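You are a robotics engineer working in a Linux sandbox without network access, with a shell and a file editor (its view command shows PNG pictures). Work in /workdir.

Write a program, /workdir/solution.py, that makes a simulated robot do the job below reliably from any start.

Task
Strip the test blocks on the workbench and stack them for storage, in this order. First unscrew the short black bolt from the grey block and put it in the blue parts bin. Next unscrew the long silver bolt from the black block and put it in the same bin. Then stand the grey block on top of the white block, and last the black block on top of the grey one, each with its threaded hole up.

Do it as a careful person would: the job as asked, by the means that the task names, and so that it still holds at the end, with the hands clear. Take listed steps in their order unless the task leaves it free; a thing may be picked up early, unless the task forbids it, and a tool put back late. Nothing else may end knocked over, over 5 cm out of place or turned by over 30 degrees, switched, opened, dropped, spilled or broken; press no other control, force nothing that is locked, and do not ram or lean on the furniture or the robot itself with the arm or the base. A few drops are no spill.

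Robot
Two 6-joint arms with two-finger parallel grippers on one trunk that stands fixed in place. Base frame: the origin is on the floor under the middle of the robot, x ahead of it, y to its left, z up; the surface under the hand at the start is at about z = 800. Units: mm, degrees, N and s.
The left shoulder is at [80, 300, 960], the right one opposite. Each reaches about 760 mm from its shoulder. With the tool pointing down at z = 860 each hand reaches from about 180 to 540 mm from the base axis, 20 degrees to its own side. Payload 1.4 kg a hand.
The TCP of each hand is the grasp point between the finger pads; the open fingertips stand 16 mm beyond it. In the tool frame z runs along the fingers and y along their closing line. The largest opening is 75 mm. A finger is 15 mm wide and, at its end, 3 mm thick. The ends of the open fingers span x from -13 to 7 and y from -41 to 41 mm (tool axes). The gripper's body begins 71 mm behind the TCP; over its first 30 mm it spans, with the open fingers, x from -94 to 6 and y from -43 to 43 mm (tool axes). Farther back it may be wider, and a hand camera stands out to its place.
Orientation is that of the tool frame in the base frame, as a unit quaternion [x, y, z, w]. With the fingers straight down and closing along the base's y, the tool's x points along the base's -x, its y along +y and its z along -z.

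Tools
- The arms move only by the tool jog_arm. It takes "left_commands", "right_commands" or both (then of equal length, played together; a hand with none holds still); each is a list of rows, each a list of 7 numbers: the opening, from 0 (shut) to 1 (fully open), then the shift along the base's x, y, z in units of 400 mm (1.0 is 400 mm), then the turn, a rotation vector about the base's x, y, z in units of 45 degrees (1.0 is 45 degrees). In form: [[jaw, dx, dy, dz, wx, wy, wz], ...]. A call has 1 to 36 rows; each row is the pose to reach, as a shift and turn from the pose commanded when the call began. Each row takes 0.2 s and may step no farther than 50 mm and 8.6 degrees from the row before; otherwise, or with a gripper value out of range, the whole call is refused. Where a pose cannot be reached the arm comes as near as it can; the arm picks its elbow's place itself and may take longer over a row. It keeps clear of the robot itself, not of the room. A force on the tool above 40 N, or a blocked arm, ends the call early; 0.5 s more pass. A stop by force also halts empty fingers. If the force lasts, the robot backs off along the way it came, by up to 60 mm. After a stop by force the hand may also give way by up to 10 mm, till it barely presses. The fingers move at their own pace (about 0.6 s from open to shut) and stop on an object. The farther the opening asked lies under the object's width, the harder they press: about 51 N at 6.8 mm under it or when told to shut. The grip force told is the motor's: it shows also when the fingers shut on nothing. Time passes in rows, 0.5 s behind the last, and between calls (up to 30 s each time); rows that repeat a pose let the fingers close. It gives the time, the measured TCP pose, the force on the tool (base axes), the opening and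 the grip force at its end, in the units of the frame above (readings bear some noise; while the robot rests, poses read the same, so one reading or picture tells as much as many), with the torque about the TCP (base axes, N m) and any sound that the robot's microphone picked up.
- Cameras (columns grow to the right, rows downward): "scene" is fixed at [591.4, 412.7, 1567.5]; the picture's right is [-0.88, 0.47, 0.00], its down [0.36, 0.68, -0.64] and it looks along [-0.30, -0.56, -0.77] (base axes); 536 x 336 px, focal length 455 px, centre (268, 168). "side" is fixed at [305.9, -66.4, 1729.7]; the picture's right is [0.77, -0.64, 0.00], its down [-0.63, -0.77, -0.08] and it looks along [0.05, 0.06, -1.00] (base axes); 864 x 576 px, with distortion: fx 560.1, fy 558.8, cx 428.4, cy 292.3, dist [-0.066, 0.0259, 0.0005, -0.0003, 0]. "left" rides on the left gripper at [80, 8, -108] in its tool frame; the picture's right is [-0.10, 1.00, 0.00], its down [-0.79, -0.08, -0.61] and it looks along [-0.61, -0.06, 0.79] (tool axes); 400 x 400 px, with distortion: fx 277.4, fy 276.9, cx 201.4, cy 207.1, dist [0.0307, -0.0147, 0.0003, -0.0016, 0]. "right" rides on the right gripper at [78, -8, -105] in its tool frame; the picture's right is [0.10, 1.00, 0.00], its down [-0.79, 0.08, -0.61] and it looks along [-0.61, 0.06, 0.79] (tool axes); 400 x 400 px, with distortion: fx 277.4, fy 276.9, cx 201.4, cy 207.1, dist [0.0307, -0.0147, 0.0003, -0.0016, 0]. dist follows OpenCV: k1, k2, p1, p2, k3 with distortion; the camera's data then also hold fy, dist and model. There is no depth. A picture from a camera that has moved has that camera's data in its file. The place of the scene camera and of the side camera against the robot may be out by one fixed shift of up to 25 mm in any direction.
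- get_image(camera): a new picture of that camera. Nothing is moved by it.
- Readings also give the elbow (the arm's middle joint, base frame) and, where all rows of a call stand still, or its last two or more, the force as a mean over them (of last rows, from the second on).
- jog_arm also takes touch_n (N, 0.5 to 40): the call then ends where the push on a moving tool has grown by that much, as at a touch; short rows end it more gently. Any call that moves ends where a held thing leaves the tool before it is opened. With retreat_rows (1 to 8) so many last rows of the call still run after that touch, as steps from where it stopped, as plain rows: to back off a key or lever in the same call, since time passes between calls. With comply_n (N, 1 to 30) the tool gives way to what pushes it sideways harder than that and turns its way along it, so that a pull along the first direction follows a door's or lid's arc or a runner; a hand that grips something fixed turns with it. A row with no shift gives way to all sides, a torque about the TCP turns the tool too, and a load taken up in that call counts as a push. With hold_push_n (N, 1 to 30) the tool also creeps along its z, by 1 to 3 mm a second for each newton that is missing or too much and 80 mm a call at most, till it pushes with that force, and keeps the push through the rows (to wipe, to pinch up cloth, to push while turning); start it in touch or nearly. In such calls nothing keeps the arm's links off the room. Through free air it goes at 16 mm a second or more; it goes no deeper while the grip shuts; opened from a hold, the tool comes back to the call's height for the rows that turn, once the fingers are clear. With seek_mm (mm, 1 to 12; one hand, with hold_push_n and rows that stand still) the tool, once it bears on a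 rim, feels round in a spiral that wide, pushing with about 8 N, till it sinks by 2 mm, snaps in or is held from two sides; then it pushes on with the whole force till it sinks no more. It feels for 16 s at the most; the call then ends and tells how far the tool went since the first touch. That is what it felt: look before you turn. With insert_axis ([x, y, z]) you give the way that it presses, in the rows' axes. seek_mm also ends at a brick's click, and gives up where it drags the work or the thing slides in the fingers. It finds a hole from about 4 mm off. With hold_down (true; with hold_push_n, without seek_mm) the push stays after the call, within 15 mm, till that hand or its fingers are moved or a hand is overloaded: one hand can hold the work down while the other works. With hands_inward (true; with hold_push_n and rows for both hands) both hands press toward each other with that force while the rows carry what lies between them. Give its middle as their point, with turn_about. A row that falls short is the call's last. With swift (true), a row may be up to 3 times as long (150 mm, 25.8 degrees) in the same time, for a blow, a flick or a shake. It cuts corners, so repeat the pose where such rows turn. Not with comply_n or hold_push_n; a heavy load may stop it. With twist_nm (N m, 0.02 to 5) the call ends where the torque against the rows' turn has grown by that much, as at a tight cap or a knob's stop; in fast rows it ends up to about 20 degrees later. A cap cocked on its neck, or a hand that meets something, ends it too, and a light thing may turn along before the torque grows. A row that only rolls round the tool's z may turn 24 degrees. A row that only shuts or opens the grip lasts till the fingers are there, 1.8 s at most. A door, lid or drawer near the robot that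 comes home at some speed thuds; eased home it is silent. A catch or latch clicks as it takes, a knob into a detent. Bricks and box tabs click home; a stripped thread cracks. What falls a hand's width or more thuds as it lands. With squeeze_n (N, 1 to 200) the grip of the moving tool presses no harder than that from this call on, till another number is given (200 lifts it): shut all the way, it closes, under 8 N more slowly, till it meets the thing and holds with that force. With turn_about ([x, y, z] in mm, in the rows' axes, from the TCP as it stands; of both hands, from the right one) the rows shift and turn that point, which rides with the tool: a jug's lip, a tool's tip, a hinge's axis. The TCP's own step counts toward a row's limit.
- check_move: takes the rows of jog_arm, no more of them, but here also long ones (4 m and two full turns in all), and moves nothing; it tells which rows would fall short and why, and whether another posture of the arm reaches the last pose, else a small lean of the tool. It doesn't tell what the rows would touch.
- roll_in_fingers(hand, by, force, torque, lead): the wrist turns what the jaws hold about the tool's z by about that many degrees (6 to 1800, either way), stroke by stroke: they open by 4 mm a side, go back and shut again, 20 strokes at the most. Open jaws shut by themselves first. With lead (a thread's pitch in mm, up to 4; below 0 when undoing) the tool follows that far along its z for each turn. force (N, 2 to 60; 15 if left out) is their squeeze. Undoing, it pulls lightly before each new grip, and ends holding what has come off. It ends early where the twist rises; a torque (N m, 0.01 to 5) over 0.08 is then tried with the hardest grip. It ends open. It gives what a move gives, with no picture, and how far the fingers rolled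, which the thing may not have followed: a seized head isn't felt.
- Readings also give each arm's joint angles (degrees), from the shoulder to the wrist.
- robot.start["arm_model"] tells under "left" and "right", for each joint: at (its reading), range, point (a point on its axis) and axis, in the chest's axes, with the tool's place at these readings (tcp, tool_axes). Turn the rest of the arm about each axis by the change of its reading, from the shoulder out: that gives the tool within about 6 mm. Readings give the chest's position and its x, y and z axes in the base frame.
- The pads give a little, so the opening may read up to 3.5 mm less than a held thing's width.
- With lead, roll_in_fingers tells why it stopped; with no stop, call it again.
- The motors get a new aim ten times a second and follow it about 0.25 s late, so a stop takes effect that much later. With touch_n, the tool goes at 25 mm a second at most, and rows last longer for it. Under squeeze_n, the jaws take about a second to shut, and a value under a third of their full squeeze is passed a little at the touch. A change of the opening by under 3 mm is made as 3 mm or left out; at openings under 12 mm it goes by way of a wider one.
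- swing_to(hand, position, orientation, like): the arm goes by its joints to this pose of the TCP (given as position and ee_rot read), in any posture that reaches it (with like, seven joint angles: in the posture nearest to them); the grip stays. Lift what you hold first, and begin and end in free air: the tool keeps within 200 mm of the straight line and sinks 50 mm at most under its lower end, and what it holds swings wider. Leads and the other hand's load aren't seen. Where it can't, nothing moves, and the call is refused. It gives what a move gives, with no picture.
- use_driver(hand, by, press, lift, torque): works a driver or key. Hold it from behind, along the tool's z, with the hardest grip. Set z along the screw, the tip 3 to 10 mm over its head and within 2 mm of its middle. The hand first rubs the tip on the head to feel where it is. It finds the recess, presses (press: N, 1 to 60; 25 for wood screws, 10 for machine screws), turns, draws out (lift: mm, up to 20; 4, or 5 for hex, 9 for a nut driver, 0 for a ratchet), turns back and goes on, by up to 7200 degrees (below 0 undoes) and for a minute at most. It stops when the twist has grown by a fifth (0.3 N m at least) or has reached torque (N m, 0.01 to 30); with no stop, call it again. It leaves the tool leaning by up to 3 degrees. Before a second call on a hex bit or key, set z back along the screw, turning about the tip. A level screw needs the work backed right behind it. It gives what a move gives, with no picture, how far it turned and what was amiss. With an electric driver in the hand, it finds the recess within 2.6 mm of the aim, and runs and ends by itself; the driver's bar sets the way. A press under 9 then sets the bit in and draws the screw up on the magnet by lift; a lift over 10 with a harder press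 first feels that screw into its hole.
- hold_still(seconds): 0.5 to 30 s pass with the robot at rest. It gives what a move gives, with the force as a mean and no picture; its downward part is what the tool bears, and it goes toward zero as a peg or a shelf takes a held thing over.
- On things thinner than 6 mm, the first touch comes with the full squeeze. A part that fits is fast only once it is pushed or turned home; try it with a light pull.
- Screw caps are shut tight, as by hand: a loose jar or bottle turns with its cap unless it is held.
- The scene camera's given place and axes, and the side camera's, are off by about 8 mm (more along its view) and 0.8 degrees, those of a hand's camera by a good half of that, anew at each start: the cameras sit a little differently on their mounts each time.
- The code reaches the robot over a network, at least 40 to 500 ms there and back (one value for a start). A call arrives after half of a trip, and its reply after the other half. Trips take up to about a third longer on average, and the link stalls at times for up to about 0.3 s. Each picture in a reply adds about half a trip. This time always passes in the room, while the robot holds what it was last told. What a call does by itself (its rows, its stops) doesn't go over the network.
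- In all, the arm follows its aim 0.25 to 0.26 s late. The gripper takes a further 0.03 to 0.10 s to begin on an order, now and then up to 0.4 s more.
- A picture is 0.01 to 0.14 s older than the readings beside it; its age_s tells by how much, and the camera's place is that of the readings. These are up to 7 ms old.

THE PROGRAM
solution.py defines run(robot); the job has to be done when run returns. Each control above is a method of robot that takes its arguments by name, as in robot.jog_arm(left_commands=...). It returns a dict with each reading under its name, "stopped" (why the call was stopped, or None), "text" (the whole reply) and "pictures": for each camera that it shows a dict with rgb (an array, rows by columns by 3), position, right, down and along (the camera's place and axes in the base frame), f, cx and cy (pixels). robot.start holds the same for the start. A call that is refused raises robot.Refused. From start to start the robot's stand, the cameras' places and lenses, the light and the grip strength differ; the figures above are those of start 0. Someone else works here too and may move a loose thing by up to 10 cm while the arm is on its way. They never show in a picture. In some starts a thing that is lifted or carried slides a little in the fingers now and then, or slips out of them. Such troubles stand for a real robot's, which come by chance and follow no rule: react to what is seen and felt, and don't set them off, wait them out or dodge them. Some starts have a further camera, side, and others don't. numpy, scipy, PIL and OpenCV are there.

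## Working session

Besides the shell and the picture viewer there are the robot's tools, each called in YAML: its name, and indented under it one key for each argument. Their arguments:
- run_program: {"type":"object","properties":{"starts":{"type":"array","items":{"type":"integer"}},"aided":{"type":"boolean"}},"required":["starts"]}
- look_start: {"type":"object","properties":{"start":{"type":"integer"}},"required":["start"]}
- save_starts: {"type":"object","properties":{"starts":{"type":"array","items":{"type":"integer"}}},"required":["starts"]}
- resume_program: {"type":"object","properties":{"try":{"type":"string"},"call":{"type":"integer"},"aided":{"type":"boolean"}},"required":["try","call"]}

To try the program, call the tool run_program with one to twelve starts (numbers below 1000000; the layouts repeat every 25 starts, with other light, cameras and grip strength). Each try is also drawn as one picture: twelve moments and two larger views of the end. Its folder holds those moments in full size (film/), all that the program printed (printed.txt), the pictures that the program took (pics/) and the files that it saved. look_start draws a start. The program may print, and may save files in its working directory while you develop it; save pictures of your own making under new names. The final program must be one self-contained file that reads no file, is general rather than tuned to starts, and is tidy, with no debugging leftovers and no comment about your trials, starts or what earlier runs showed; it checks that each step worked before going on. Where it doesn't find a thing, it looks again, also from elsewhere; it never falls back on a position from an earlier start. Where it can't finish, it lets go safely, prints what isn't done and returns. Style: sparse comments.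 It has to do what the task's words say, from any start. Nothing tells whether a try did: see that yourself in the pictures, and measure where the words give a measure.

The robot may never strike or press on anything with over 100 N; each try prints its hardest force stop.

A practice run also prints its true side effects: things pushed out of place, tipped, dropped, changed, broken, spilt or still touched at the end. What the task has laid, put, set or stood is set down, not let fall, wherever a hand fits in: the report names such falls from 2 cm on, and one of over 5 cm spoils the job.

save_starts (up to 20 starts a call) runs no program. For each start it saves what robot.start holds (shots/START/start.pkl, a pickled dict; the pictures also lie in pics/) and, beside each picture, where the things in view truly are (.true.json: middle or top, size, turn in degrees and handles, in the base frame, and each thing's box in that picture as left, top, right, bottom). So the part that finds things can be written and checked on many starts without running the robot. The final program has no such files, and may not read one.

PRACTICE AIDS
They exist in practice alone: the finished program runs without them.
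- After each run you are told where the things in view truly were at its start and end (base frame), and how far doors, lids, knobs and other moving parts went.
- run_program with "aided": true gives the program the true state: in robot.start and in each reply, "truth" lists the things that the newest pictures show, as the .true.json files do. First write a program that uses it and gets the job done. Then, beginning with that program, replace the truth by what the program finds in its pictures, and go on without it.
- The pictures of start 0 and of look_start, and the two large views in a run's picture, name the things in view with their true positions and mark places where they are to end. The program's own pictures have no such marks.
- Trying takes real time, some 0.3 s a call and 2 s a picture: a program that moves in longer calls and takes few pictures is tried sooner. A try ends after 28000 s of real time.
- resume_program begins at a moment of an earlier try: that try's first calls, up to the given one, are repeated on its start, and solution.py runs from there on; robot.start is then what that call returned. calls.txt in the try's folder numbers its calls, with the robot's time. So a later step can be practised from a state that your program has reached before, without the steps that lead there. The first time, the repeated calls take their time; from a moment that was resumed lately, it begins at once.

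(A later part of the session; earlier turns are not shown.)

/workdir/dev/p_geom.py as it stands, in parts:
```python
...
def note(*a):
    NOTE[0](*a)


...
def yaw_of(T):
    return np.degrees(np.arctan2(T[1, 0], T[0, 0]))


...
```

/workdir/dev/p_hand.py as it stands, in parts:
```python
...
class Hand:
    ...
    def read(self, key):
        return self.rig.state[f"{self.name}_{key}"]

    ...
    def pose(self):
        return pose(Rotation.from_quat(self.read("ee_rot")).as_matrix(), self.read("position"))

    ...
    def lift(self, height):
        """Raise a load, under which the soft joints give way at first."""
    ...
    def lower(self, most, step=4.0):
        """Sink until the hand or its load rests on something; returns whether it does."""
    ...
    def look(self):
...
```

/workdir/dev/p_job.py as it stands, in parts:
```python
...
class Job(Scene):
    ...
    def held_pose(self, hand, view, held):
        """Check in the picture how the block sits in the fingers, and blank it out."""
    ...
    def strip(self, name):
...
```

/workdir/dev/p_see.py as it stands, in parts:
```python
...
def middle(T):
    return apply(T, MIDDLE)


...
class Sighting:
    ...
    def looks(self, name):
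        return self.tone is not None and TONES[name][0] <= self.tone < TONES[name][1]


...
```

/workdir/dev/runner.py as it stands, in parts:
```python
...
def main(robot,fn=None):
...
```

```bash
cd /workdir; sed -n 1,520p dev/p_job.py
```

```text
from p_see import *
import itertools

STROKE = 184.0
PRESS = 3.0  # how far a stroke is aimed downward, to keep the block flat on the bench
THREAD = 9.8  # from this far out on, a bolt is tried with a pull after each stroke
NEAREST = 350.0  # blocks are not set down closer to the robot than this
ORDER = ("white", "grey", "black")
BOLT_CONTRAST = {"grey": 0.4, "black": 0.2}
MISHAPS = (Trouble, ArithmeticError, LookupError, TypeError, ValueError, cv2.error)


def gap(A, B):
    return norm(A[:2, 3] - B[:2, 3])


def surface_points(lo, hi):
    grid = np.array(list(itertools.product(np.linspace(0, 1, 5), repeat=3)))
    return np.array(lo) + grid[(np.abs(grid - 0.5) == 0.5).any(1)] * (np.array(hi) - lo)


MOUTH = pose(p=[*HOLE, BLOCK[2]])
BLOCK_BOX = (CORNERS[0] * BLOCK, CORNERS[7] * BLOCK)
BIN_WALLS = [(np.array(lo, float), np.array(hi, float)) for lo, hi in (
    ((-62, 43, 0), (69, 53, 75)), ((-62, -53, 0), (69, -43, 75)),
    ((53, -53, 0), (69, 53, 75)), ((-70, -53, 0), (-60, 53, 38)))]


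class Scene:
    """What is known of the bench, and the moves and looks that keep clear of it."""

    def __init__(self, robot):
        self.rig = Rig(robot)
        self.hands = self.rig.hands
        self.where = {}
        self.stack = ["white"]
        self.heads = {name: head for name, (_, head) in BOLTS.items()}  # bolts that are still in their blocks

    def floor(self, name):
        return TABLE + BLOCK[2] * (self.stack.index(name) if name in self.stack else 0)

    def boxes(self, *skip):
        out = []
        for name, T in self.where.items():
            if name not in skip:
                out += [(T, *box) for box in (BIN_WALLS if name == "bin" else self.block_boxes(name))]
        return out

    def block_boxes(self, name):
        if name not in self.heads:
            return [BLOCK_BOX]
        return [BLOCK_BOX, (np.r_[HOLE - 6.5, BLOCK[2]], np.r_[HOLE + 6.5, BLOCK[2] + self.heads[name]])]

    def cloud(self, hand):
        points = gripper_cloud(5 * round(max(hand.opening, hand.jaw) / 5))
        return points if hand.load is None else np.r_[points, hand.load]

    def spare(self, hand, route, room):
        """By how much a route of joint angles keeps more than room from everything; its ends may be closer."""
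        boxes, cloud = self.boxes(), self.cloud(hand)
        poses = [hand.chain.forward(p + t * (q - p)) for p, q in zip(route, route[1:])
                 for t in np.linspace(0, 1, int(np.abs(q - p).max() / 3) + 2)]
        at = np.array([T[:3, 3] for T in poses])
        free = np.array([clearance(apply(T, cloud), boxes) for T in poses])
        near_ends = [free[i] - 3 + 0.15 * np.linalg.norm(at - at[i], axis=1) for i in (0, -1)]
        return (free - np.minimum(room, np.minimum(*near_ends))).min()

    def go(self, hand, T):
        """Move to T through free air: with a load low and around things, else rising as far as needed."""
        a, b, A = hand.joints, hand.chain.inverse(T), hand.pose
        if hand.chain.margin(b) < -4:
            raise Trouble("the place is out of reach")
        high = hand.chain.inverse(tool_at(hand.chain.points[0] * [1, 1, 0] + [270, 0, 1080], 0, 30))
        raised = lambda q, share: q + share * (high - q) * [0, 1, 1, 1, 1, 0]
        routes = [[a, b]]
        for aside in (40, -40, 80, -80, 130, -130) if hand.load is not None and gap(A, T) > 60 else ():
            p = (A + T)[:3, 3] / 2 + aside * np.cross(UP, (T - A)[:3, 3]) / gap(A, T)
            via = hand.chain.inverse(pose(hand.chain.forward((a + b) / 2)[:3, :3], p))
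            if hand.chain.margin(via) > 2 and p[0] > NEAREST - 20:
                routes.append([a, via, b])
        routes += [[a, raised(a, f), raised(b, g), b]
                   for f, g in ((0.1, 0.1), (0.2, 0), (0, 0.2), (0.2, 0.2), (0.4, 0.4), (0.7, 0.7), (1, 1))]
        best = None
        for i, route in enumerate(routes):
            spare = self.spare(hand, route, 35 if hand.load is None else 20)
            if best is None or spare > best[0]:
                best = spare, route
            if spare >= 0:
                break
        note("go", hand.name, T[:3, 3], "spare", best[0], i, len(routes))
        hand.sweep(best[1][1:], 40.0 if hand.load is None else 25.0)

    def park(self, hand):
        T = tool_at([305, hand.sign * 415, 1080], hand.sign * 25, 30)
        if norm(hand.pose[:3, 3] - T[:3, 3]) > 40:
            self.go(hand, T)

    def take_turn(self, hand):
        for other in self.hands:
            if other is not hand:
                self.park(other)

    def view_pose(self, hand, point, distance=150, least_tilt=15):
        boxes, cloud = self.boxes(), self.cloud(hand)
        for back, tilt in itertools.product((0, 40, 90, -30), [*range(least_tilt, 61, 5), 10, 0]):
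            T = backed(tool_at(point, hand.heading(point), tilt), distance + back)
            if hand.margin(T) > 5 and clearance(apply(T, cloud), boxes) > 35:
                return T
        raise Trouble("there is no place to look from")

    def calibrate(self):
        for hand in self.hands:
            hand.line(shifted(hand.pose, [-20, 0, 80]))
        for hand in self.hands:
            gray = View(self.rig.state["pictures"][hand.name]).rgb.mean(2)
            for y, heading in ((400, 0), (330, 10), (460, -10)):
                self.go(hand, tool_at([340, hand.sign * y, 1000], hand.sign * heading, 5))
                view = hand.look()
                gray = np.maximum(gray, view.rgb.mean(2))
                mount = calibrate_mount(view, view.rgb.mean(2), hand.nominal)
                mount = calibrate_mount(view, gray, hand.nominal) if mount is None else mount
                if mount is not None:
                    hand.mount = mount
                    break
            note("mount", hand.name, hand.mount[:3, 3] - hand.nominal[:3, 3])

    def survey(self, stack_at=None):
        """Find the bin and the blocks with all cameras, from further places if need be."""
        votes = {name: [] for name in (*ORDER, "bin")}
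        for x, y, heading in ((300, 160, -25), (300, 300, -10), (260, 260, -45), (330, 40, -15)):
            views = []
            for hand in self.hands:
                self.take_turn(hand)
                self.go(hand, tool_at([x, hand.sign * y, 1070], hand.sign * heading, 22))
                views.append(hand.look())
            self.park(hand)
            views += self.rig.fixed_views()
            for view in views:
                self.collect(view, votes, stack_at)
            found, stack = self.elect_all(votes)
            missing = [name for name in ORDER if name not in found]
            if missing and self.where:
                lying = {name: [] for name in missing}
                for view in views:
                    self.collect(view, lying, tumbled=True)
                found.update({name: T for name in lying if (T := self.elect(name, lying[name], 0.3)) is not None})
            if len(found) == len(votes):
                self.where, self.stack = found, stack
                return
        raise Trouble("cannot find: " + ", ".join(name for name in votes if name not in found))

    def collect(self, view, votes, stack_at=None, tumbled=False):
        fixed = view.tool is None
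        weight = 0.6 if fixed else 1.0
        seen = sight_bin(view) if "bin" in votes else None
        if seen and seen.shown > 0.5 and seen.score > 0.6:
            votes["bin"].append((weight * (seen.score - 0.5) * seen.shown, standing(*seen.T[:2, 3], yaw_of(seen.T))))
        for level in range(1 if stack_at is None or fixed else 3):
            z = TABLE + level * BLOCK[2]
            for seen in sight_blocks(view, *((stack_at, 130) if level else WORK_AREA), z, tumbled=tumbled):
                T = rested(seen.T, z)
                off = abs(middle(seen.T)[2] - middle(T)[2]) > (60 if fixed and stack_at is None else 34)
                if not off and seen.shown > 0.6 and (seen.hole > 0.07 or not upright(T)):
                    for i, name in enumerate(ORDER):
                        if name in votes and level in (0, i) and seen.looks(name):
                            votes[name].append((weight * max(seen.score - 0.45, 0.01) * seen.shown, T))

    def elect_all(self, votes):
        """The places that the votes agree on, and which blocks are stacked; those below the top are hidden."""
        found = {name: T for name in votes if (T := self.elect(name, votes[name])) is not None}
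        top = max([i for i, name in enumerate(ORDER) if name in found and found[name][2, 3] > TABLE + 30], default=0)
        for i in range(top):
            found[ORDER[i]] = shifted(found[ORDER[top]], (i - top) * BLOCK[2] * UP)
        return found, list(ORDER[:top + 1])

    def elect(self, name, votes, least=0.15):
        groups = [[v for v in votes if norm(middle(v[1]) - middle(T)) < 55] for _, T in votes]
        group = max(groups, key=lambda g: sum(w for w, _ in g), default=[])
        note("elect", name, *[f"{w:.2f}{T[:3, 3].round().astype(int)}y{yaw_of(T):.0f}" for w, T in votes])
        if sum(w for w, _ in group) < least:
            return None
        best = max(group, key=lambda v: v[0])[1]
        mean = np.average([middle(T) for _, T in group], 0, [w for w, _ in group])
        return shifted(best, (mean - middle(best)) * [1, 1, 0])

    def update(self, name, T):
        T = standing(*T[:2, 3], yaw_of(T)) if name == "bin" else rested(T, self.floor(name))
        if name in self.stack:
            shift = T[:3, 3] - self.where[name][:3, 3]
            self.where.update({other: shifted(self.where[other], shift) for other in self.stack})
        self.where[name] = T

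    def spot(self, view, name, reaches=(35, 140)):
        """The sighting of a block near its last known place in this view, or None."""
        T, z = self.where[name], self.floor(name)
        for reach in reaches:
            for seen in sight_blocks(view, middle(T), reach, z, 5, not upright(T)):
                if seen.looks(name):
                    note("spot", name, reach, seen.T[:3, 3], yaw_of(seen.T), np.degrees(seen.T[:2, 2]), "s", seen.score, seen.shown, seen.tone, seen.hole)
                level = abs(middle(seen.T)[2] - middle(rested(seen.T, z))[2]) < 34
                plain = seen.score > 0.5 and seen.hole > 0.07 or seen.score > 0.58 and not upright(seen.T)
                if seen.looks(name) and level and plain and seen.shown > 0.6:
                    return seen
        return None

    def locate(self, hand, name):
        """Look at a block from near by; returns its pose as this hand's readings have it."""
        self.take_turn(hand)
        for distance in (150, 190, 240):
            before = self.where[name]
            self.go(hand, self.view_pose(hand, middle(before) + 12 * UP, distance))
            view = hand.look()
            seen = self.spot(view, name)
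            if seen:
                self.update(name, seen.T)
                if norm(middle(seen.T) - middle(before)) < 50:
                    self.glance(view, name)
                    return seen.T
        raise Trouble(f"cannot find the {name} block")

    def glance(self, view, chief):
        """Bring up to date the things that are next to the chief one in this view or have been moved."""
        sightings = {"bin": sight_bin(view, self.where["bin"])}
        for name in ORDER:
            in_view = view.sample(view.free, view.project(top_corners(self.where[name]))).all()
            if name != chief and name not in self.stack[:-1] and in_view:
                sightings[name] = self.spot(view, name)
        for name, seen in sightings.items():
            if seen and seen.shown > 0.75 and seen.score > 0.65:
                if gap(seen.T, self.where[chief]) < 150 or gap(seen.T, self.where[name]) > 40:
                    self.update(name, seen.T)

    def confirm(self, view, name, seen, expected):
        """Accept a block's fit at its expected place, unless it is poor or the block shows better elsewhere."""
        other = self.spot(view, name, [140]) if seen.score < 0.55 else None
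        if other and other.score > seen.score + 0.08:
            seen = other
            if norm(middle(seen.T) - middle(expected)) > 28 or angle(seen.T[:3, 0], expected[:3, 0]) > 20:
                self.update(name, seen.T)
                raise Trouble(f"the {name} block has been moved")
        if seen.score < 0.35 or seen.shown < 0.2:
            raise Trouble(f"the {name} block is not where it was")
        self.update(name, seen.T)
        return seen.T

    def track(self, view, name, T, level=None, loose=(2.0, 8.0, 20.0)):
        """Follow a block from one picture to the next."""
        seen = track_block(view, T, T if level is None else level, loose)
        note("track", name, seen.T[:3, 3] - T[:3, 3], wrap(yaw_of(seen.T) - yaw_of(T)), np.degrees(seen.T[:2, 2]), "s", seen.score, seen.shown)
        return self.confirm(view, name, seen, T)


class Job(Scene):
    def __init__(self, robot):
        super().__init__(robot)
        self.binned = []
        self.placed = 1  # how many blocks of the stack are known to be well set
        self.dead_ends = []  # where a bolt seemed to lie but none could be taken
        self.undone, self.upset = [], False
        self.stack_at = None
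        self.refuge = None  # where a block that hangs over the stack can be lowered instead

    # Carrying blocks

    def grips(self, name):
        """Tool poses in a block's frame, with their width and a liking."""
        T = self.where[name]
        own = [(T, *box) for box in self.block_boxes(name)[1:]]
        for k, sign in itertools.product(np.nonzero(np.abs(T[2, :3]) < 0.5)[0], (1, -1)):
            heading = np.degrees(np.arctan2(-sign * T[0, k], sign * T[1, k]))
            for tilt, back in itertools.product(range(0 if upright(T) else -55, 56, 5), (3, 13)):
                G = backed(tool_at(middle(T), heading, tilt), back)
                if clearance(apply(G, gripper_cloud(75)), own) > 8:
                    yield inv(T) @ G, BLOCK[k], -0.5 * (BLOCK[k] - BLOCK[0]) - 0.12 * abs(tilt - 25) - 0.2 * back

    def ease(self, hand, G, boxes):
        """How comfortably the open hand can be at G and come there; below zero it can't."""
        poses = [G, shifted(G, [0, 0, 30]), backed(G, 60), backed(G, 115)]
        margin = min(hand.margin(G) - 6, hand.margin(poses[1]) - 3, hand.margin(poses[3]) - 1)
        if margin < 0:
            return margin
        room = min(clearance(apply(T, gripper_cloud(75)), boxes) for T in poses) - 6
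        return room if room < 0 else min(margin, 12) + 0.8 * min(room, 15)

    def plan_carry(self, hand, name, targets):
        """The best (score, grip, width, target) to take a block to one of the (pose, liking) targets."""
        boxes, best = self.boxes(name), None
        for G, width, liking in self.grips(name):
            first = self.ease(hand, self.where[name] @ G, boxes)
            for target, bonus in targets if first >= 0 else []:
                if best is None or first + 24 + liking + bonus > best[0]:
                    second = self.ease(hand, target @ G, boxes)
                    if second >= 0 and (best is None or first + second + liking + bonus > best[0]):
                        best = first + second + liking + bonus, G, width, target
        return best

    def pick(self, hand, name, T, grip, width):
        """Grip the block seen at T and lift it; returns its pose in the tool frame."""
        hand.jaw = FULL
        self.go(hand, backed(T @ grip, 115))
        for back, on in ((115, 70), (70, 28), (28, 0)):
            T = self.track(hand.look(), name, T, loose=(3.0, 10.0, 20.0) if on > 50 else (1.5, 8.0, 10.0))
            if back == 70:
                hand.settle(backed(T @ grip, back - 4), 1.5)
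            hand.move(backed(T @ grip, on), 12 if back == 70 else 20)
        hand.grip(0, squeeze_n=200)
        note("pick", name, width, hand.opening, "TRUE")
        if abs(hand.opening - width + 1) > 4:
            raise Trouble(f"the grip on the {name} block failed")
        held = inv(hand.pose) @ T
        hand.take(apply(held, surface_points(*BLOCK_BOX)))
        self.stack = [other for other in self.stack if other != name or name == "white"]
        del self.where[name]
        hand.lift(30)
        return self.held_pose(hand, hand.look(), held)

    def held_pose(self, hand, view, held):
        """Check in the picture how the block sits in the fingers, and blank it out."""
        T = view.tool @ held
        loose = (2.5, 8.0, 3.0)
        seen = track_block(view, T, T, loose)
        if seen.score < 0.6:
            lower = [shifted(T, -drop * UP) for drop in (12, 22, 32, 42)]
            seen = max([seen] + [track_block(view, S, S, (6.0, 8.0, 3.0)) for S in lower], key=lambda s: s.score)
        now = inv(view.tool) @ seen.T
        note("held", middle(now) - middle(held), rotvec(now[:3, :3] @ held[:3, :3].T), "s", seen.score, seen.shown, "TRUE")
        if seen.score < 0.42 or norm(middle(now)) > 28:
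            raise Trouble("the block has slid in the fingers")
        hand.take(apply(now, surface_points(*BLOCK_BOX)))
        view.hide(block_points(seen.T), 3)
        return now

    def let_go(self, hand, back=100):
        hand.release()
        self.refuge = None
        hand.line(shifted(backed(hand.pose, back), [0, 0, 6]), 15)

    def shift_block(self, hand, name, T, plan):
        """Carry a block to a free place on the bench."""
        _, grip, width, target = plan
        note("shift", name, hand.name, plan[0], target[:3, 3], yaw_of(target), angle((T @ grip)[:3, 2], -UP), width)
        error = T[:3, :3] @ self.where[name][:3, :3].T
        down = pose(error @ target[:3, :3], target[:3, 3] + UP * (middle(T) - middle(self.where[name])))
        held = self.pick(hand, name, T, grip, width)
        self.go(hand, shifted(down @ inv(held), [0, 0, 30]))
        held = self.held_pose(hand, hand.look(), held)
        hand.move(shifted(down @ inv(held), [0, 0, 14]), 10, 3.0, 1)
        if not hand.lower(40):
            raise Trouble(f"the {name} block found no footing")
        self.where[name] = rested(hand.pose @ held)
        self.let_go(hand)

    def free_places(self, name):
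        """Poses on the bench that leave room around the block, nearest first."""
        T, boxes = rested(self.where[name]), self.boxes(name)
        spots = [np.array([x, y, TABLE + 20]) for x in np.arange(NEAREST, 500, 15) for y in np.arange(-300, 301, 15)]
        for p in sorted(spots, key=lambda p: norm(p - middle(T))):
            if clearance(p[None], boxes, bench=False) > 78:
                yield shifted(T, (p - middle(T)) * [1, 1, 0])

    def relay(self, name, places, batch=6):
        """Carry a block to one of the first of the places that a hand can take it to."""
        for _ in range(6):
            targets = [(P, -0.05 * gap(P, self.where[name])) for P in itertools.islice(places, batch)]
            plans = [(plan, hand) for hand in self.hands if (plan := self.plan_carry(hand, name, targets))]
            if plans:
                hand = max(plans, key=lambda p: p[0][0])[1]
                before, T = self.where[name], self.locate(hand, name)
                plan = self.plan_carry(hand, name, targets) if before[:3, 2] @ T[:3, 2] > 0.7 else None
                if plan:
                    self.shift_block(hand, name, T, plan)
                return True
        return False

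    def central_places(self, name):
        """Some free poses between the arms, at two yaws."""
        places = itertools.islice(self.free_places(name), 0, None, 4)
        return [yawed(P, turn) for P in sorted(places, key=lambda P: abs(middle(P)[1])) for turn in (0, 45)]

    def stand_up(self, name):
        """Roll a block that lies on its side or head by a quarter turn, or first turn it so that this can be done."""
        T = self.where[name]
        ends = [turned(T, R) for R in TURNS if 0.5 < turned(T, R)[2, 2] - T[2, 2] < 1.5]
        ends = {tuple(S[2, :3].round()): rested(S) for S in ends}.values()
        rolls = lambda P: [yawed(shifted(S, (middle(P) - middle(S)) * [1, 1, 0]), a) for S in ends for a in range(0, 360, 30)]
        places = itertools.islice(self.free_places(name), 0, None, 5)
        if self.relay(name, (S for P in places for S in rolls(P)), 12 * len(ends)):
            return

        def can_roll(P):
            return any(self.plan_carry(hand, name, [(S, 0) for S in rolls(P)]) for hand in self.hands)

        places = (yawed(P, a) for P in self.central_places(name)[:12] for a in (0, 90, -90))
        if not self.relay(name, (P for P in places if self.supposing(name, P, lambda: can_roll(P))), 3):
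            raise Trouble(f"the {name} block cannot be stood up")

    def plan_stacking(self, name, hands):
        base = self.where[self.stack[-1]]
        likings = (0, 4, 8, 4) if name == ORDER[1] else (3, 0, 3, 0)  # the stepped tops lean less when they are crossed
        targets = [(base @ standing(0, 0, 90 * i, BLOCK[2]), liking) for i, liking in enumerate(likings)]
        plans = [(plan, hand) for hand in hands if (plan := self.plan_carry(hand, name, targets))]
        return max(plans, key=lambda p: p[0][0], default=(None, None))

    def supposing(self, name, P, test):
        """The result of test() if the block stood at P."""
        T, self.where[name] = self.where[name], P
        result = test()
        self.where[name] = T
        return result

    def stack_block(self, name):
        base = self.stack[-1]
        plan, hand = self.plan_stacking(name, self.hands)
        if plan is not None:
            B = self.locate(hand, base)
            T = self.locate(hand, name)
            plan, hand = self.plan_stacking(name, [hand])
        if plan is None:
            stackable = lambda: self.plan_stacking(name, self.hands)[0] is not None
            if not self.relay(name, (P for P in self.central_places(name)[:40] if self.supposing(name, P, stackable)), 3):
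                raise Trouble(f"the {name} block cannot be brought to the stack")
            return
        _, grip, width, target = plan
        note("stack plan", plan[0], hand.name, angle(grip[:3, 2], -UP), width, yaw_of(target))
        on_base, self.stack_at = inv(self.where[base]) @ target, target[:2, 3]
        level = T[2, 3] - self.floor(name)
        held = self.pick(hand, name, T, grip, width)
        over = shifted(backed(B @ on_base @ inv(held), 40), [0, 0, 16])
        self.approach(hand, held, over, shifted(target, [0, 0, TABLE + level + 30 - target[2, 3]]) @ inv(held))
        for i, above in enumerate((14, 8)):
            view = hand.look()
            held = self.held_pose(hand, view, held)
            B = self.track(view, base, B, loose=(1.5, 8.0, 3.0))
            hand.move(shifted(B @ on_base @ inv(held), above * B[:3, 2]), 15, 1.5, 3 - i)
        if not hand.lower(24):
            raise Trouble(f"the {name} block found no footing")
        self.where[name] = self.where[base] @ on_base
        self.stack.append(name)
        self.placed = len(self.stack)
        self.let_go(hand)
        self.locate(hand, name)
        note("stacked", "TRUE")

    def approach(self, hand, held, over, low):
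        """Carry the block low to the foot of the stack, then up and over it, watching that it doesn't slide."""
        ahead = over[:3, 2] * [1, 1, 0] - over[:3, 0] * [1, 1, 0]
        boxes, cloud, ways = self.boxes(), self.cloud(hand), []
        for turn in (0, 30, -30, 60, -60, 90, -90):
            foot = shifted(low, -105 * rot([0, 0, turn]) @ ahead / norm(ahead))
            top = pose(over[:3, :3], [*foot[:2, 3], over[2, 3] - 15])
            if min(hand.margin(foot), hand.margin(top)) > 3 and clearance(apply(foot, cloud), boxes) > 18:
                ways.append((foot, top))
        if not ways:
            self.refuge = hand.pose
            return self.go(hand, over)
        foot, top = min(ways, key=lambda way: gap(way[0], hand.pose))
        self.go(hand, foot)
        held = self.held_pose(hand, hand.look(), held)
        hand.move(top, 25, 6.0, 1)
        self.held_pose(hand, hand.look(), held)
        self.refuge = top
        hand.line(over)

    # Bolts

    def screwing_margin(self, hand, T, name):
        p = apply(T, [*HOLE, BLOCK[2] + BOLTS[name][1] + 30])
        if norm(p[:2] - hand.chain.points[0][:2]) < 240:
            return -90.0
        return min(hand.margin(tool_at(p, hand.heading(p) + turn, 0)) for turn in (-STROKE / 2, 0, STROKE / 2))

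    def plan_drop(self, hand, reach):
        """The best (score, tool pose in the bin's frame) to lay down a bolt that sticks out by reach."""
        B, boxes, cloud, best = self.where["bin"], self.boxes(), gripper_cloud(25), None
        for x, heading, tilt, lift in itertools.product((20, 0, -20), range(-60, 61, 15), range(10, 61, 10), (0, 12, 24)):
            local = backed(tool_at([x, 0, BIN_FLOOR + 2 + lift], heading, tilt), reach)
            liking = -0.6 * lift + 0.1 * min(tilt, 40) - 0.05 * abs(x - 10)
            if best and liking + 26 < best[0]:
                continue
            way = [self.way_in(B @ local, d) for d in (0, 20, 40, 70)]
            margin = min(hand.margin(way[0]) - 7, hand.margin(way[-1]) - 2)
            if margin >= 0:
                room = min(clearance(apply(T, cloud), boxes) for T in way) - 4
                score = liking + min(margin, 10) + 2 * min(room, 8)
                if room >= 0 and (best is None or score > best[0]):
                    best = score, local, lift
        return best

    @staticmethod
    def way_in(G, distance):
        return shifted(backed(G, distance), [0, 0, distance / 2])

    def strip(self, name):
        drops = [(drop[0], hand) for hand in self.hands if (drop := self.plan_drop(hand, BOLTS[name][0]))]
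        note("drops", [(h.name, round(d)) for d, h in drops])
        if not drops:
            raise Trouble("the bin is out of reach")
        hand = max(drops, key=lambda d: d[0] + 10 * (self.screwing_margin(d[1], self.where[name], name) > 7))[1]
        if self.screwing_margin(hand, self.where[name], name) > 4:
            T = self.locate(hand, name)
            if self.screwing_margin(hand, self.where[name], name) > 7:
                return self.unscrew(hand, name, T)
        places = (P for P in self.free_places(name) if self.screwing_margin(hand, P, name) > 14)
        if not self.relay(name, places):
            raise Trouble(f"the {name} block cannot be brought within reach")

    def bite(self, name):
        """How far the fingertips reach below the top of the bolt's head."""
        return min(16.0, self.heads[name] - 8)

    def over_bolt(self, hand, T, name, axis, above=0.0):
        """The pose at which a stroke begins."""
        p = apply(T, [*HOLE, BLOCK[2] + self.heads[name]])
        R = leaning(axis) @ tool_at(p, hand.heading(p) - STROKE / 2, 0)[:3, :3]
        return pose(R, p + axis * (16 - self.bite(name) + above))

    @staticmethod
    def fit_turned(view, starts, axis, loose):
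        """Refit a block that may have turned about its bolt."""
        fit = lambda T: track_block(view, T, pose(leaning(axis), T[:3, 3]), loose)
```

```bash
cd /workdir; sed -n 520,830p dev/p_job.py; cat dev/runner.py; cat solution.py
```

```text
        fit = lambda T: track_block(view, T, pose(leaning(axis), T[:3, 3]), loose)
        seen = max(map(fit, starts), key=lambda s: s.score)
        if seen.score > 0.6:
            return seen
        turns = [T @ MOUTH @ standing(0, 0, a, 0) @ inv(MOUTH) for T in starts for a in range(0, 360, 10)]
        best = max((fit_block(view, T, T, (9, 6, 4, 2.5), loose) for T in turns), key=lambda s: s.score)
        return max(seen, fit(best.T), key=lambda s: s.score)

    def follow_turn(self, view, name, T, axis):
        """Follow the block between strokes; what it has turned along, its bolt has not come out."""
        seen = self.fit_turned(view, [T], axis, (2.0, 5.0, 90.0))
        note("follow", name, (seen.T @ MOUTH - T @ MOUTH)[:3, 3], wrap(yaw_of(seen.T) - yaw_of(T)), np.degrees(seen.T[:2, 2]), "s", seen.score, seen.shown)
        if gap(seen.T @ MOUTH, T @ MOUTH) > 22:
            raise Trouble(f"the {name} block has been moved")
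        now = self.confirm(view, name, seen, seen.T)
        self.heads[name] -= PITCH * (wrap(yaw_of(now) - yaw_of(T) - 60) + 60) / 360
        return now

    @staticmethod
    def stroke(hand, turn, shift, press=0.0, rows=22):
        """Roll the tool to the left by turn while it swings aside by shift."""
        A = hand.pose
        path, side = [A], shift - A[:3, 2] * (shift @ A[:3, 2])
        for t in np.arange(1, rows + 1) / rows:
            R = rot(-turn * t * A[:3, 2])
            along = t * (shift - side) + A[:3, 2] * press * min(1, 10 * (1 - t))
            path.append(pose(R @ A[:3, :3], A[:3, 3] + (side - R @ side) / 2 + along))
        hand.play(A, path)

    def unscrew(self, hand, name, T):
        hand.jaw = 34.0
        axis, misses = UP, 0
        self.go(hand, self.over_bolt(hand, T, name, axis, 45))
        for above in (22, 0):
            T = self.track(hand.look(), name, T, standing(0, 0, 0), (3.0, 10.0, 90.0))
            axis = (axis + T[:3, 2]) / norm(axis + T[:3, 2])
            hand.move(self.over_bolt(hand, T, name, axis, above))
        foot = lambda T: (T @ MOUTH)[:3, 3] * [1, 1, 0]
        anchor, due, bias, nearly_out = foot(T), None, np.zeros(3), False
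        for count in range(45):
            for _ in range(3):
                view = hand.look()
                T = self.follow_turn(view, name, T, axis)
                if due is not None:  # a grip beside the bolt's axis makes the block creep
                    bias, due = limited(bias + 0.3 * limited(due - foot(T), 6.0), 3.5), None
                axis = (3 * axis + T[:3, 2]) / norm(3 * axis + T[:3, 2])
                G = shifted(self.over_bolt(hand, T, name, axis), bias - 1.5 * misses * axis)
                hand.settle(G, 1.8, 2)
                if norm((G - view.tool)[:3, 3]) < 7:
                    break
            if self.screwing_margin(hand, self.where[name], name) < 0:
                raise Trouble(f"the {name} block has crept out of reach")
            hand.grip(0, squeeze_n=20)
            note("stroke", count, (inv(view.tool) @ G)[:3, 3], bias, hand.opening, self.heads[name], yaw_of(T), "TRUE")
            if not 8 < hand.opening < 14.5:
                hand.grip(34.0)
                misses += 1
                if misses < 4:
                    continue
                if self.heads[name] - BOLTS[name][1] > THREAD:
                    del self.heads[name]
                raise Trouble(f"the fingers find no bolt in the {name} block")
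            misses, gripped = 0, hand.pose
            shift = limited(anchor - foot(T), 9.0)
            due = foot(T) + 0.3 * shift
            self.stroke(hand, STROKE, shift + axis * PITCH / 2, PRESS)
            self.heads[name] += PITCH * STROKE / 360
            nearly_out = nearly_out or self.heads[name] - BOLTS[name][1] > THREAD
            if nearly_out and self.comes_free(hand, name, T, gripped, axis):
                return
            hand.jaw = 34.0
            self.stroke(hand, -STROKE, -shift)
        raise Trouble(f"the bolt of the {name} block does not come out")

    def comes_free(self, hand, name, T, gripped, axis):
        """Pull the gripped bolt up a little and see whether the block stays behind."""
        B, loose = hand.pose, (4.0, 8.0, 90.0)
        view = hand.look()
        T = self.fit_turned(view, [shifted(T, (B - gripped)[:3, 3] * [1, 1, 0])], axis, loose).T
        depth = (inv(view.tool) @ T @ MOUTH)[2, 3]
        for lift in (8, 20):
            hand.move(shifted(B, lift * axis), 4.0, 2.0, 2)
            view = hand.look()
            rise = view.tool[:3, 3] - B[:3, 3]
            seen = self.fit_turned(view, [T, shifted(T, rise)], T[:3, 2], loose)
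            parted = (inv(view.tool) @ seen.T @ MOUTH)[2, 3] - depth
            note("pull", lift, rise, parted, seen.score, np.degrees(seen.T[:2, 2]), hand.opening, hand.read("force"), "TRUE")
            if hand.opening < 3:
                raise Trouble("the bolt slipped out of the fingers")
            if seen.score < 0.42 or not 0.6 * (rise @ axis) < parted < 1.3 * (rise @ axis) + 2:
                hand.move(B, 4.0, 1.5, 3)
                return False
        reach = BOLTS[name][0] + 16 - self.bite(name)
        del self.heads[name]
        hand.take(np.linspace([0, 0, 10], [0, 0, reach], 6))
        hand.grip(0, squeeze_n=200)
        return True

    def see_bin(self, view):
        seen = sight_bin(view, self.where["bin"])
        if seen:
            note("bin", seen.T[:3, 3], yaw_of(seen.T), np.degrees(seen.T[:2, 2]), seen.score, seen.shown)
        return seen.T if seen and seen.score > 0.5 and seen.shown > 0.55 else None

    def find_bin(self, hand, least_tilt=15):
        """Look at the bin; returns the bolts that show in it."""
        self.take_turn(hand)
        for distance in (170, 230, 290):
            self.go(hand, self.view_pose(hand, apply(self.where["bin"], [-10, 0, 30]), distance, least_tilt))
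            view = hand.look()
            B = self.see_bin(view)
            if B is not None:
                self.update("bin", B)
                return bolts_in_bin(view, B)
        raise Trouble("cannot find the bin")

    def put_in_bin(self, hand, name):
        drop = self.plan_drop(hand, hand.load[:, 2].max())
        if drop is None:
            raise Trouble("the bin is out of reach")
        _, local, lift = drop
        note("drop", local[:3, 3], angle(local[:3, 2], -UP), lift)
        B = self.where["bin"]
        self.go(hand, self.way_in(B @ local, 75))
        for distance, most in ((40, 40), (12, 15)):
            seen = self.see_bin(hand.look())
            if seen is None or gap(seen, B) > most or abs(wrap(yaw_of(seen) - yaw_of(B))) > 12:
                raise Trouble("the bin is not where it was")
            B = seen
            self.update("bin", B)
            hand.move(self.way_in(B @ local, distance), 15, 2.0, 2)
        hand.move(shifted(B @ local, [0, 0, 6]), 10, 2.0, 2)
        touched = hand.lower(25 + lift)
        note("release", touched, "TRUE")
        hand.release(22.0)
        hand.line(self.way_in(B @ local, 75), 15)
        view = hand.look()
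        B = self.see_bin(view)
        if B is not None and name in bolts_in_bin(view, B):
            self.binned.append(name)

    def fetch_bolt(self, name):
        """Find a bolt that is neither in its block nor in a hand, and pick it up unless it lies in the bin."""
        bin_at, block_at = self.where["bin"][:3, 3], self.where[name][:3, 3]
        hands = sorted(self.hands, key=lambda hand: -hand.sign * bin_at[1])
        for hand in hands:
            hand.jaw = FULL
            if name in self.find_bin(hand, 0):
                return self.binned.append(name)
        between = (block_at + bin_at) / 2
        for aside in ((0, 0), (-110, 0), (0, 130), (0, -130), (110, 0), (-110, 150), (-110, -150)):
            point = np.array([*(between[:2] + aside), TABLE])
            for hand in hands:
                P = self.search_bolt(hand, name, point)
                if P is not None:
                    return self.pinch_bolt(name, P)
        self.binned.append(name)
        self.undone.append(f"the bolt of the {name} block was lost and is not seen in the bin")

    def search_bolt(self, hand, name, point):
        """Look for the bolt on the bench around point and on the blocks."""
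        self.take_turn(hand)
        self.go(hand, self.view_pose(hand, point, 150, 0))
        view, found = hand.look(), []
        covered = resized(blue_mask(view), 2)
        for block in ORDER:
            seen = self.spot(view, block, [35])
            T = seen.T if seen else self.where[block]
            for lo, hi in self.block_boxes(block):
                covered |= view.outline(apply(T, box_points(lo, hi)), 2 if seen else 14)
            if seen and block not in self.heads:
                found += sight_bolts(view, name, top_corners(T).mean(0) + 3 * UP, 17)
        for seen in sight_bolts(view, name, point + 4 * UP, 140):
            if not view.sample(covered, view.project(apply(seen.T, [[-8, 0, 0], [0, 0, 0], [8, 0, 0]]))).any():
                found.append(seen)
        note("search", point, *[f"{s.score:.2f}{s.T[:3, 3].round()}" for s in found])
        found = [s for s in found if s.score > BOLT_CONTRAST[name] and all(gap(s.T, P) > 30 for P in self.dead_ends)]
        return max(found, key=lambda s: s.score).T if found else None

    def plan_pinch(self, hand, P):
        """The best (score, tool pose in the bolt's frame) to take a lying bolt between the fingertips."""
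        boxes, cloud, plans = self.boxes(), gripper_cloud(30), []
        for side, skew, tilt in itertools.product((0, 180), (0, 20, -20, 40, -40), range(-40, 41, 10)):
            local = backed(tool_at([0, 0, 0], side + skew, tilt), 13)
            way = [backed(P @ local, d) for d in (0, 30, 60, 90)]
            margin = min(hand.margin(way[0]) - 6, hand.margin(way[-1]) - 2)
            if margin >= 0:
                room = min(clearance(apply(shifted(T, 8 * UP), cloud), boxes, bench=False) for T in way) - 1
                if room >= 0:
                    plans.append((min(margin, 10) + min(room, 10) - 0.2 * abs(skew) - 0.15 * abs(tilt), local))
        return max(plans, key=lambda p: p[0], default=None)

    def pinch_bolt(self, name, P):
        plans = [(plan, hand) for hand in self.hands if (plan := self.plan_pinch(hand, P))]
        if not plans:
            block = min(ORDER[1:], key=lambda block: gap(self.where[block], P))
            places = (Q for Q in self.free_places(block) if gap(Q, P) > 130)
            if gap(self.where[block], P) > 110 or not self.relay(block, places):
                self.dead_ends.append(P)
            return
        (_, local), hand = max(plans, key=lambda p: p[0][0])
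        self.take_turn(hand)
        hand.jaw = 30.0
        self.go(hand, backed(P @ local, 90))
        for on, reach in ((45, 32), (14, 12)):
            seen = sight_bolts(hand.look(), name, P[:3, 3], reach)
            note("pinch", *[f"{s.score:.2f}{s.T[:3, 3].round()}y{yaw_of(s.T):.0f}" for s in seen], "TRUE")
            if not seen or seen[0].score < 0.6 * BOLT_CONTRAST[name]:
                return self.dead_ends.append(P)
            P = pose(rot([0, 0, wrap(yaw_of(seen[0].T) - yaw_of(P), 180)]) @ P[:3, :3], seen[0].T[:3, 3])
            hand.move(shifted(backed(P @ local, on - 14), 14 * UP), 15, 1.5)
        hand.lower(30)
        hand.line(shifted(hand.pose, 7 * UP), 4.0)
        hand.grip(0, squeeze_n=200)
        note("pinched", hand.opening, "TRUE")
        if not 3 < hand.opening < 14.5:
            raise Trouble(f"the grip on the bolt of the {name} block failed")
        hand.take(np.linspace([-1, 0, 0], [1, 0, 0], 7) @ local[:3, :3] * BOLTS[name][0] / 2 + [0, 0, 13])
        hand.move(backed(hand.pose, 40), 10, 5.0, 1)

    # The whole job

    def recover(self):
        """Get the hands free and clear after a mishap, and take stock."""
        for hand in self.hands:
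            if hand.holds and hand.opening < 20:
                hand.line(shifted(hand.pose, [0, 0, 30]))
                return self.find_bin(hand)
            self.empty(hand)
        self.survey(self.stack_at)
        self.placed = min(self.placed, len(self.stack))

    def empty(self, hand):
        if hand.holds:
            if self.refuge is not None:
                hand.line(shifted(hand.pose, [0, 0, 12]))
                hand.line(pose(hand.pose[:3, :3], [*self.refuge[:2, 3], hand.pose[2, 3]]), 15)
            hand.lower(250, 7.0)
        if hand.pose[2, 3] < 1030:
            hand.release(FULL if hand.opening > 40 else max(hand.opening, 22.0))
            hand.line(backed(hand.pose, 50), 15)
            hand.line(shifted(hand.pose, [0, 0, 40]))
        hand.load, hand.jaw, self.refuge = None, FULL, None

    def unstack(self):
        """Take off a block that has come to lie on the stack without being set there."""
        if not self.relay(self.stack[-1], self.free_places(self.stack[-1])):
            self.placed = len(self.stack)

    def next_step(self):
        """What is to be done next, in words and as a function."""
        busy = [hand for hand in self.hands if hand.holds]
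        if len(self.stack) > self.placed:
            return f"setting the {self.stack[-1]} block squarely on the stack", self.unstack
        for name in ORDER:
            if not upright(self.where[name]) and not busy:
                return f"standing up the {name} block", lambda: self.stand_up(name)
        for name in BOLTS:
            if name in self.heads:
                return f"unscrewing the bolt of the {name} block", lambda: self.strip(name)
            if name not in self.binned:
                step = (lambda: self.put_in_bin(busy[0], name)) if busy else (lambda: self.fetch_bolt(name))
                return f"putting the bolt of the {name} block in the bin", step
        for name in ORDER:
            if name not in self.stack:
                return f"stacking the {name} block", lambda: self.stack_block(name)
        return None, None

    def work(self):
        doing, troubles = "finding the blocks and the bin", 0
        for _ in range(60):
            try:
                if self.upset:
                    self.recover()
                elif not self.where:
                    self.calibrate()
                    self.survey()
                self.upset = False
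                doing, step = self.next_step()
                if step is None:
                    return
                note("CHECKPOINT", self)
                step()
            except MISHAPS as why:
                note("TROUBLE", why, "TRUE", *([] if isinstance(why, Trouble) else [__import__("traceback").format_exc()]))
                print(f"Trouble while {doing}: {why}")
                self.upset, troubles = True, troubles + 1
                if troubles == 12:
                    break
        self.undone.append(f"{doing}, and all that comes after it")

    def finish(self):
        for hand in self.hands:
            for step in (self.empty, self.park) if self.upset else (self.park,):
                try:
                    step(hand)
                except MISHAPS as why:
                    print(f"Trouble while clearing the {hand.name} hand: {why}")


def run(robot, job=None):
    job = job or Job(robot)
    job.work()
    job.finish()
    print("Not done: " + "; ".join(job.undone) if job.undone else "Done.")
import sys,pickle,time,traceback,os
import numpy as np
import p_job,p_hand
np.set_printoptions(suppress=True,precision=1,linewidth=200,legacy='1.25')
def short(t): return f"{t['name'][:5]}{np.round(t['centre']).astype(int).tolist()}y{t['yaw']:.0f}t{t['tilt']:.0f}".replace(' ','')
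def main(robot,fn=None):
    out=open('notes.txt','w'); views=[]; st={'n':0,'rig':None,'T':[]}; t0=time.time()
    def fmt(x):
        if isinstance(x,(float,np.floating)): return f'{x:.2f}'
        if isinstance(x,str) and x=='TRUE':
            h=min(st['rig'].hands,key=lambda h:h.pose[2,3]).pose[:3,3]
            return ' '.join(short(t) for t in st['T'] if np.linalg.norm(np.subtract(t['centre'],h)[:2])<60)
        return str(x).replace('np.float64','').replace('array','')
    def note(*a):
        if a and a[0]=='CHECKPOINT':
            job=a[1]; job.rig.robot=None; pickle.dump(job,open(f"job_{st['n']}.pkl",'wb')); job.rig.robot=robot; a=a[:1]
        print(f"[{st['n']} {st['rig'].state['clock'] if st['rig'] else 0:.0f}s v{len(views)-1}]",*map(fmt,a),file=out,flush=True)
    p_job.NOTE[0]=note
    call=p_hand.Rig.call; last={}
    def mycall(self,tool,**kw):
        st['n']+=1; st['rig']=self
        r=call(self,tool,**kw)
        if r.get('stopped'): note('STOP',r['stopped'])
        for k in r:
            if 'sound' in k or 'heard' in k: note('EXTRA',k,r[k])
        if 'truth' in r:
            T=[t for t in r['truth'] if t['name'][:4] in('test','shor','long','part')]
            st['T']=T; old=last.get('T',[])
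            new=[t for t in T if not any(t['name']==o['name'] and np.linalg.norm(np.subtract(t['centre'],o['centre']))<25 and abs(t['tilt']-o['tilt'])<25 for o in old)]
            if new: note('TRUTH',*map(short,new))
            last['T']=[t if t in new else min(old,key=lambda o:(o['name']!=t['name'])*1e3+np.linalg.norm(np.subtract(t['centre'],o['centre']))) for t in T]
        return r
    p_hand.Rig.call=mycall
    look=p_hand.Hand.look
    def mylook(self,*a,**k):
        v=look(self,*a,**k); views.append(dict(n=st['n'],hand=self.name,T=v.T.copy(),tool=v.tool.copy(),K=v.K,dist=v.dist,opening=self.opening,free=np.packbits(v.free),rgb=v.rgb.astype('u1'),truth=self.rig.state.get('truth'))); return v
    p_hand.Hand.look=mylook
    try:
        job=None
        if 'arm_model' not in robot.start or robot.start['clock']>1:
            path=open('/workdir/dev/resume.txt').read().strip()
            job=pickle.load(open(path,'rb')); job.rig.robot=robot; st['n']=int(path.split('_')[-1][:-4]); st['rig']=job.rig
            note('resumed',path,robot.start['clock'],job.rig.state['clock'])
        (fn or p_job.run)(robot,job)
    except Exception:
        note(traceback.format_exc()); print(traceback.format_exc()[-150:])
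    finally:
        note('real time',time.time()-t0); pickle.dump(views,open('views.pkl','wb'))
import sys; sys.path.insert(0,'/workdir/dev'); import runner
from p_job import *
def test(robot,job):
    job.where['bin']=yawed(shifted(job.where['bin'],[40,-85,0]),15)
    old=Job.locate; done=[]
    def locate(self,hand,name):
        T=old(self,hand,name)
        if name=='white' and not done:
            done.append(1); T=shifted(T,[-60,-70,0]); self.update(name,T)
        return T
    Job.locate=locate
    oldg=Job.glance
    Job.glance=lambda s,v,c: oldg(s,v,c) if len(done)!=1 or s.stack_at is not None else None
    job.work(); job.finish(); print(job.undone)
def run(robot): runner.main(robot,test)
```

```bash
cd /workdir/dev; cp p_job.py p_job.bak2; python - <<'E'
import re
s=open('p_job.py').read()
def rep(a,b):
    global s
    assert s.count(a)==1,(a,s.count(a))
    s=s.replace(a,b)
rep('''        hand.lift(30)
        return self.held_pose(hand, hand.look(), held)
''','''        hand.lift(30)
        now = self.held_pose(hand, hand.look(), held)
        sunk = hand.pose[2, :3] @ (middle(held) - middle(now))
        if sunk > 8:
            hand.lift(sunk)
        return now
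''')
rep('''        for i, route in enumerate(routes):''','''        for route in routes:''')
rep('''"spare", best[0], i, len(routes))''','''"spare", best[0], len(best[1]))''')
rep('''                if seen.looks(name):
                    note("spot", name, reach, seen.T[:3, 3], yaw_of(seen.T), np.degrees(seen.T[:2, 2]), "s", seen.score, seen.shown, seen.tone, seen.hole)
''','''                note("spot", name, reach, seen.T[:3, 3], yaw_of(seen.T), np.degrees(seen.T[:2, 2]), "s", seen.score, seen.shown, seen.tone, seen.hole) if seen.looks(name) else 0
''')
rep('''        if seen:
            note("bin", seen.T[:3, 3], yaw_of(seen.T), np.degrees(seen.T[:2, 2]), seen.score, seen.shown)
''','''        note("bin", seen.T[:3, 3], yaw_of(seen.T), np.degrees(seen.T[:2, 2]), seen.score, seen.shown) if seen else 0
''')
rep('''        touched = hand.lower(25 + lift)
        note("release", touched, "TRUE")
''','''        hand.lower(25 + lift)
        note("release", "TRUE")
''')
rep('for count in range(45):','for _ in range(45):')
rep('note("stroke", count, ','note("stroke", ')
open('p_job.py','w').write(s)
E
cat stats.py
cat > build.py <<'E'
import re
HEAD='''"""Unscrew the bolts from the test blocks, put them in the bin and stack the blocks.

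Poses are 4 x 4 matrices in mm; a block's frame lies in the middle of its underside.
The readings of the soft arms are off, so each fine move follows a picture from the same hand's camera.
"""
import functools
import itertools

import cv2
import numpy as np
from scipy import ndimage
from scipy.optimize import least_squares
from scipy.spatial import ConvexHull
from scipy.spatial.transform import Rotation
'''
out=[]
for f in ('p_geom','p_hand','p_see','p_job'):
    s=open(f'/workdir/dev/{f}.py').read()
    s=s.replace('def note(*a):\n    NOTE[0](*a)\n\n\nNOTE = [lambda *a: None]\n\n\n','')
    s=s.replace('def run(robot, job=None):\n    job = job or Job(robot)','def run(robot):\n    job = Job(robot)')
    lines=[l for l in s.split('\n') if not re.match(r'(from \S+ import|import )',l) and not l.lstrip().startswith('note(')]
    out.append('\n'.join(lines).strip('\n'))
open('/workdir/dev/final.py','w').write(HEAD+'\n'+'\n\n\n'.join(out)+'\n')
E
python build.py; python -m pyflakes final.py 2>&1 | head; grep -n "note\|NOTE" final.py; wc final.py; awk 'length>125' final.py | wc -l
cat > /workdir/stub.py <<'E'
import sys; sys.path.insert(0,'/workdir/dev'); import runner
def run(robot): runner.main(robot)
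E
mv /workdir/stub.py /workdir/dev/stub.py; cp stub.py ../solution.py
```

```text
import sys,re,glob,numpy as np
for f in sorted(glob.glob(f'/workdir/runs/{sys.argv[1]}*/notes.txt')):
    L=open(f).read().splitlines()
    def sc(key): return [float(re.search(r' s ([-\d.]+)',l)[1]) for l in L if f'] {key} ' in l]
    sp=[float(re.search(r'spare ([-\d.]+)',l)[1]) for l in L if '] go ' in l]
    st=[l for l in L if '] stroke ' in l]
    xy={}
    for l in st:
        m=re.search(r'(short|long)\[(-?\d+),(-?\d+)',l)
        if m: xy.setdefault(m[1],[]).append((int(m[2]),int(m[3])))
    dr={k:int(np.linalg.norm(np.array(v)-v[0],axis=1).max()) for k,v in xy.items()}
    print(f.split('/')[-2],'min follow %.2f track %.2f held %.2f spare %.0f'%(min(sc('follow')),min(sc('track')),min(sc('held')),min(sp)),'strokes',len(st),dr,'pulls',sum('] pull 8' in l for l in L),'shifts',sum('] shift' in l for l in L),'rel',[l.split()[4][0] for l in L if '] release' in l],'areas',[re.findall(r'\d+',l.split('areas')[1]) for l in L if '] areas' in l])
python3.13: No module named pyflakes
 1622 10062 76998 final.py
1
```

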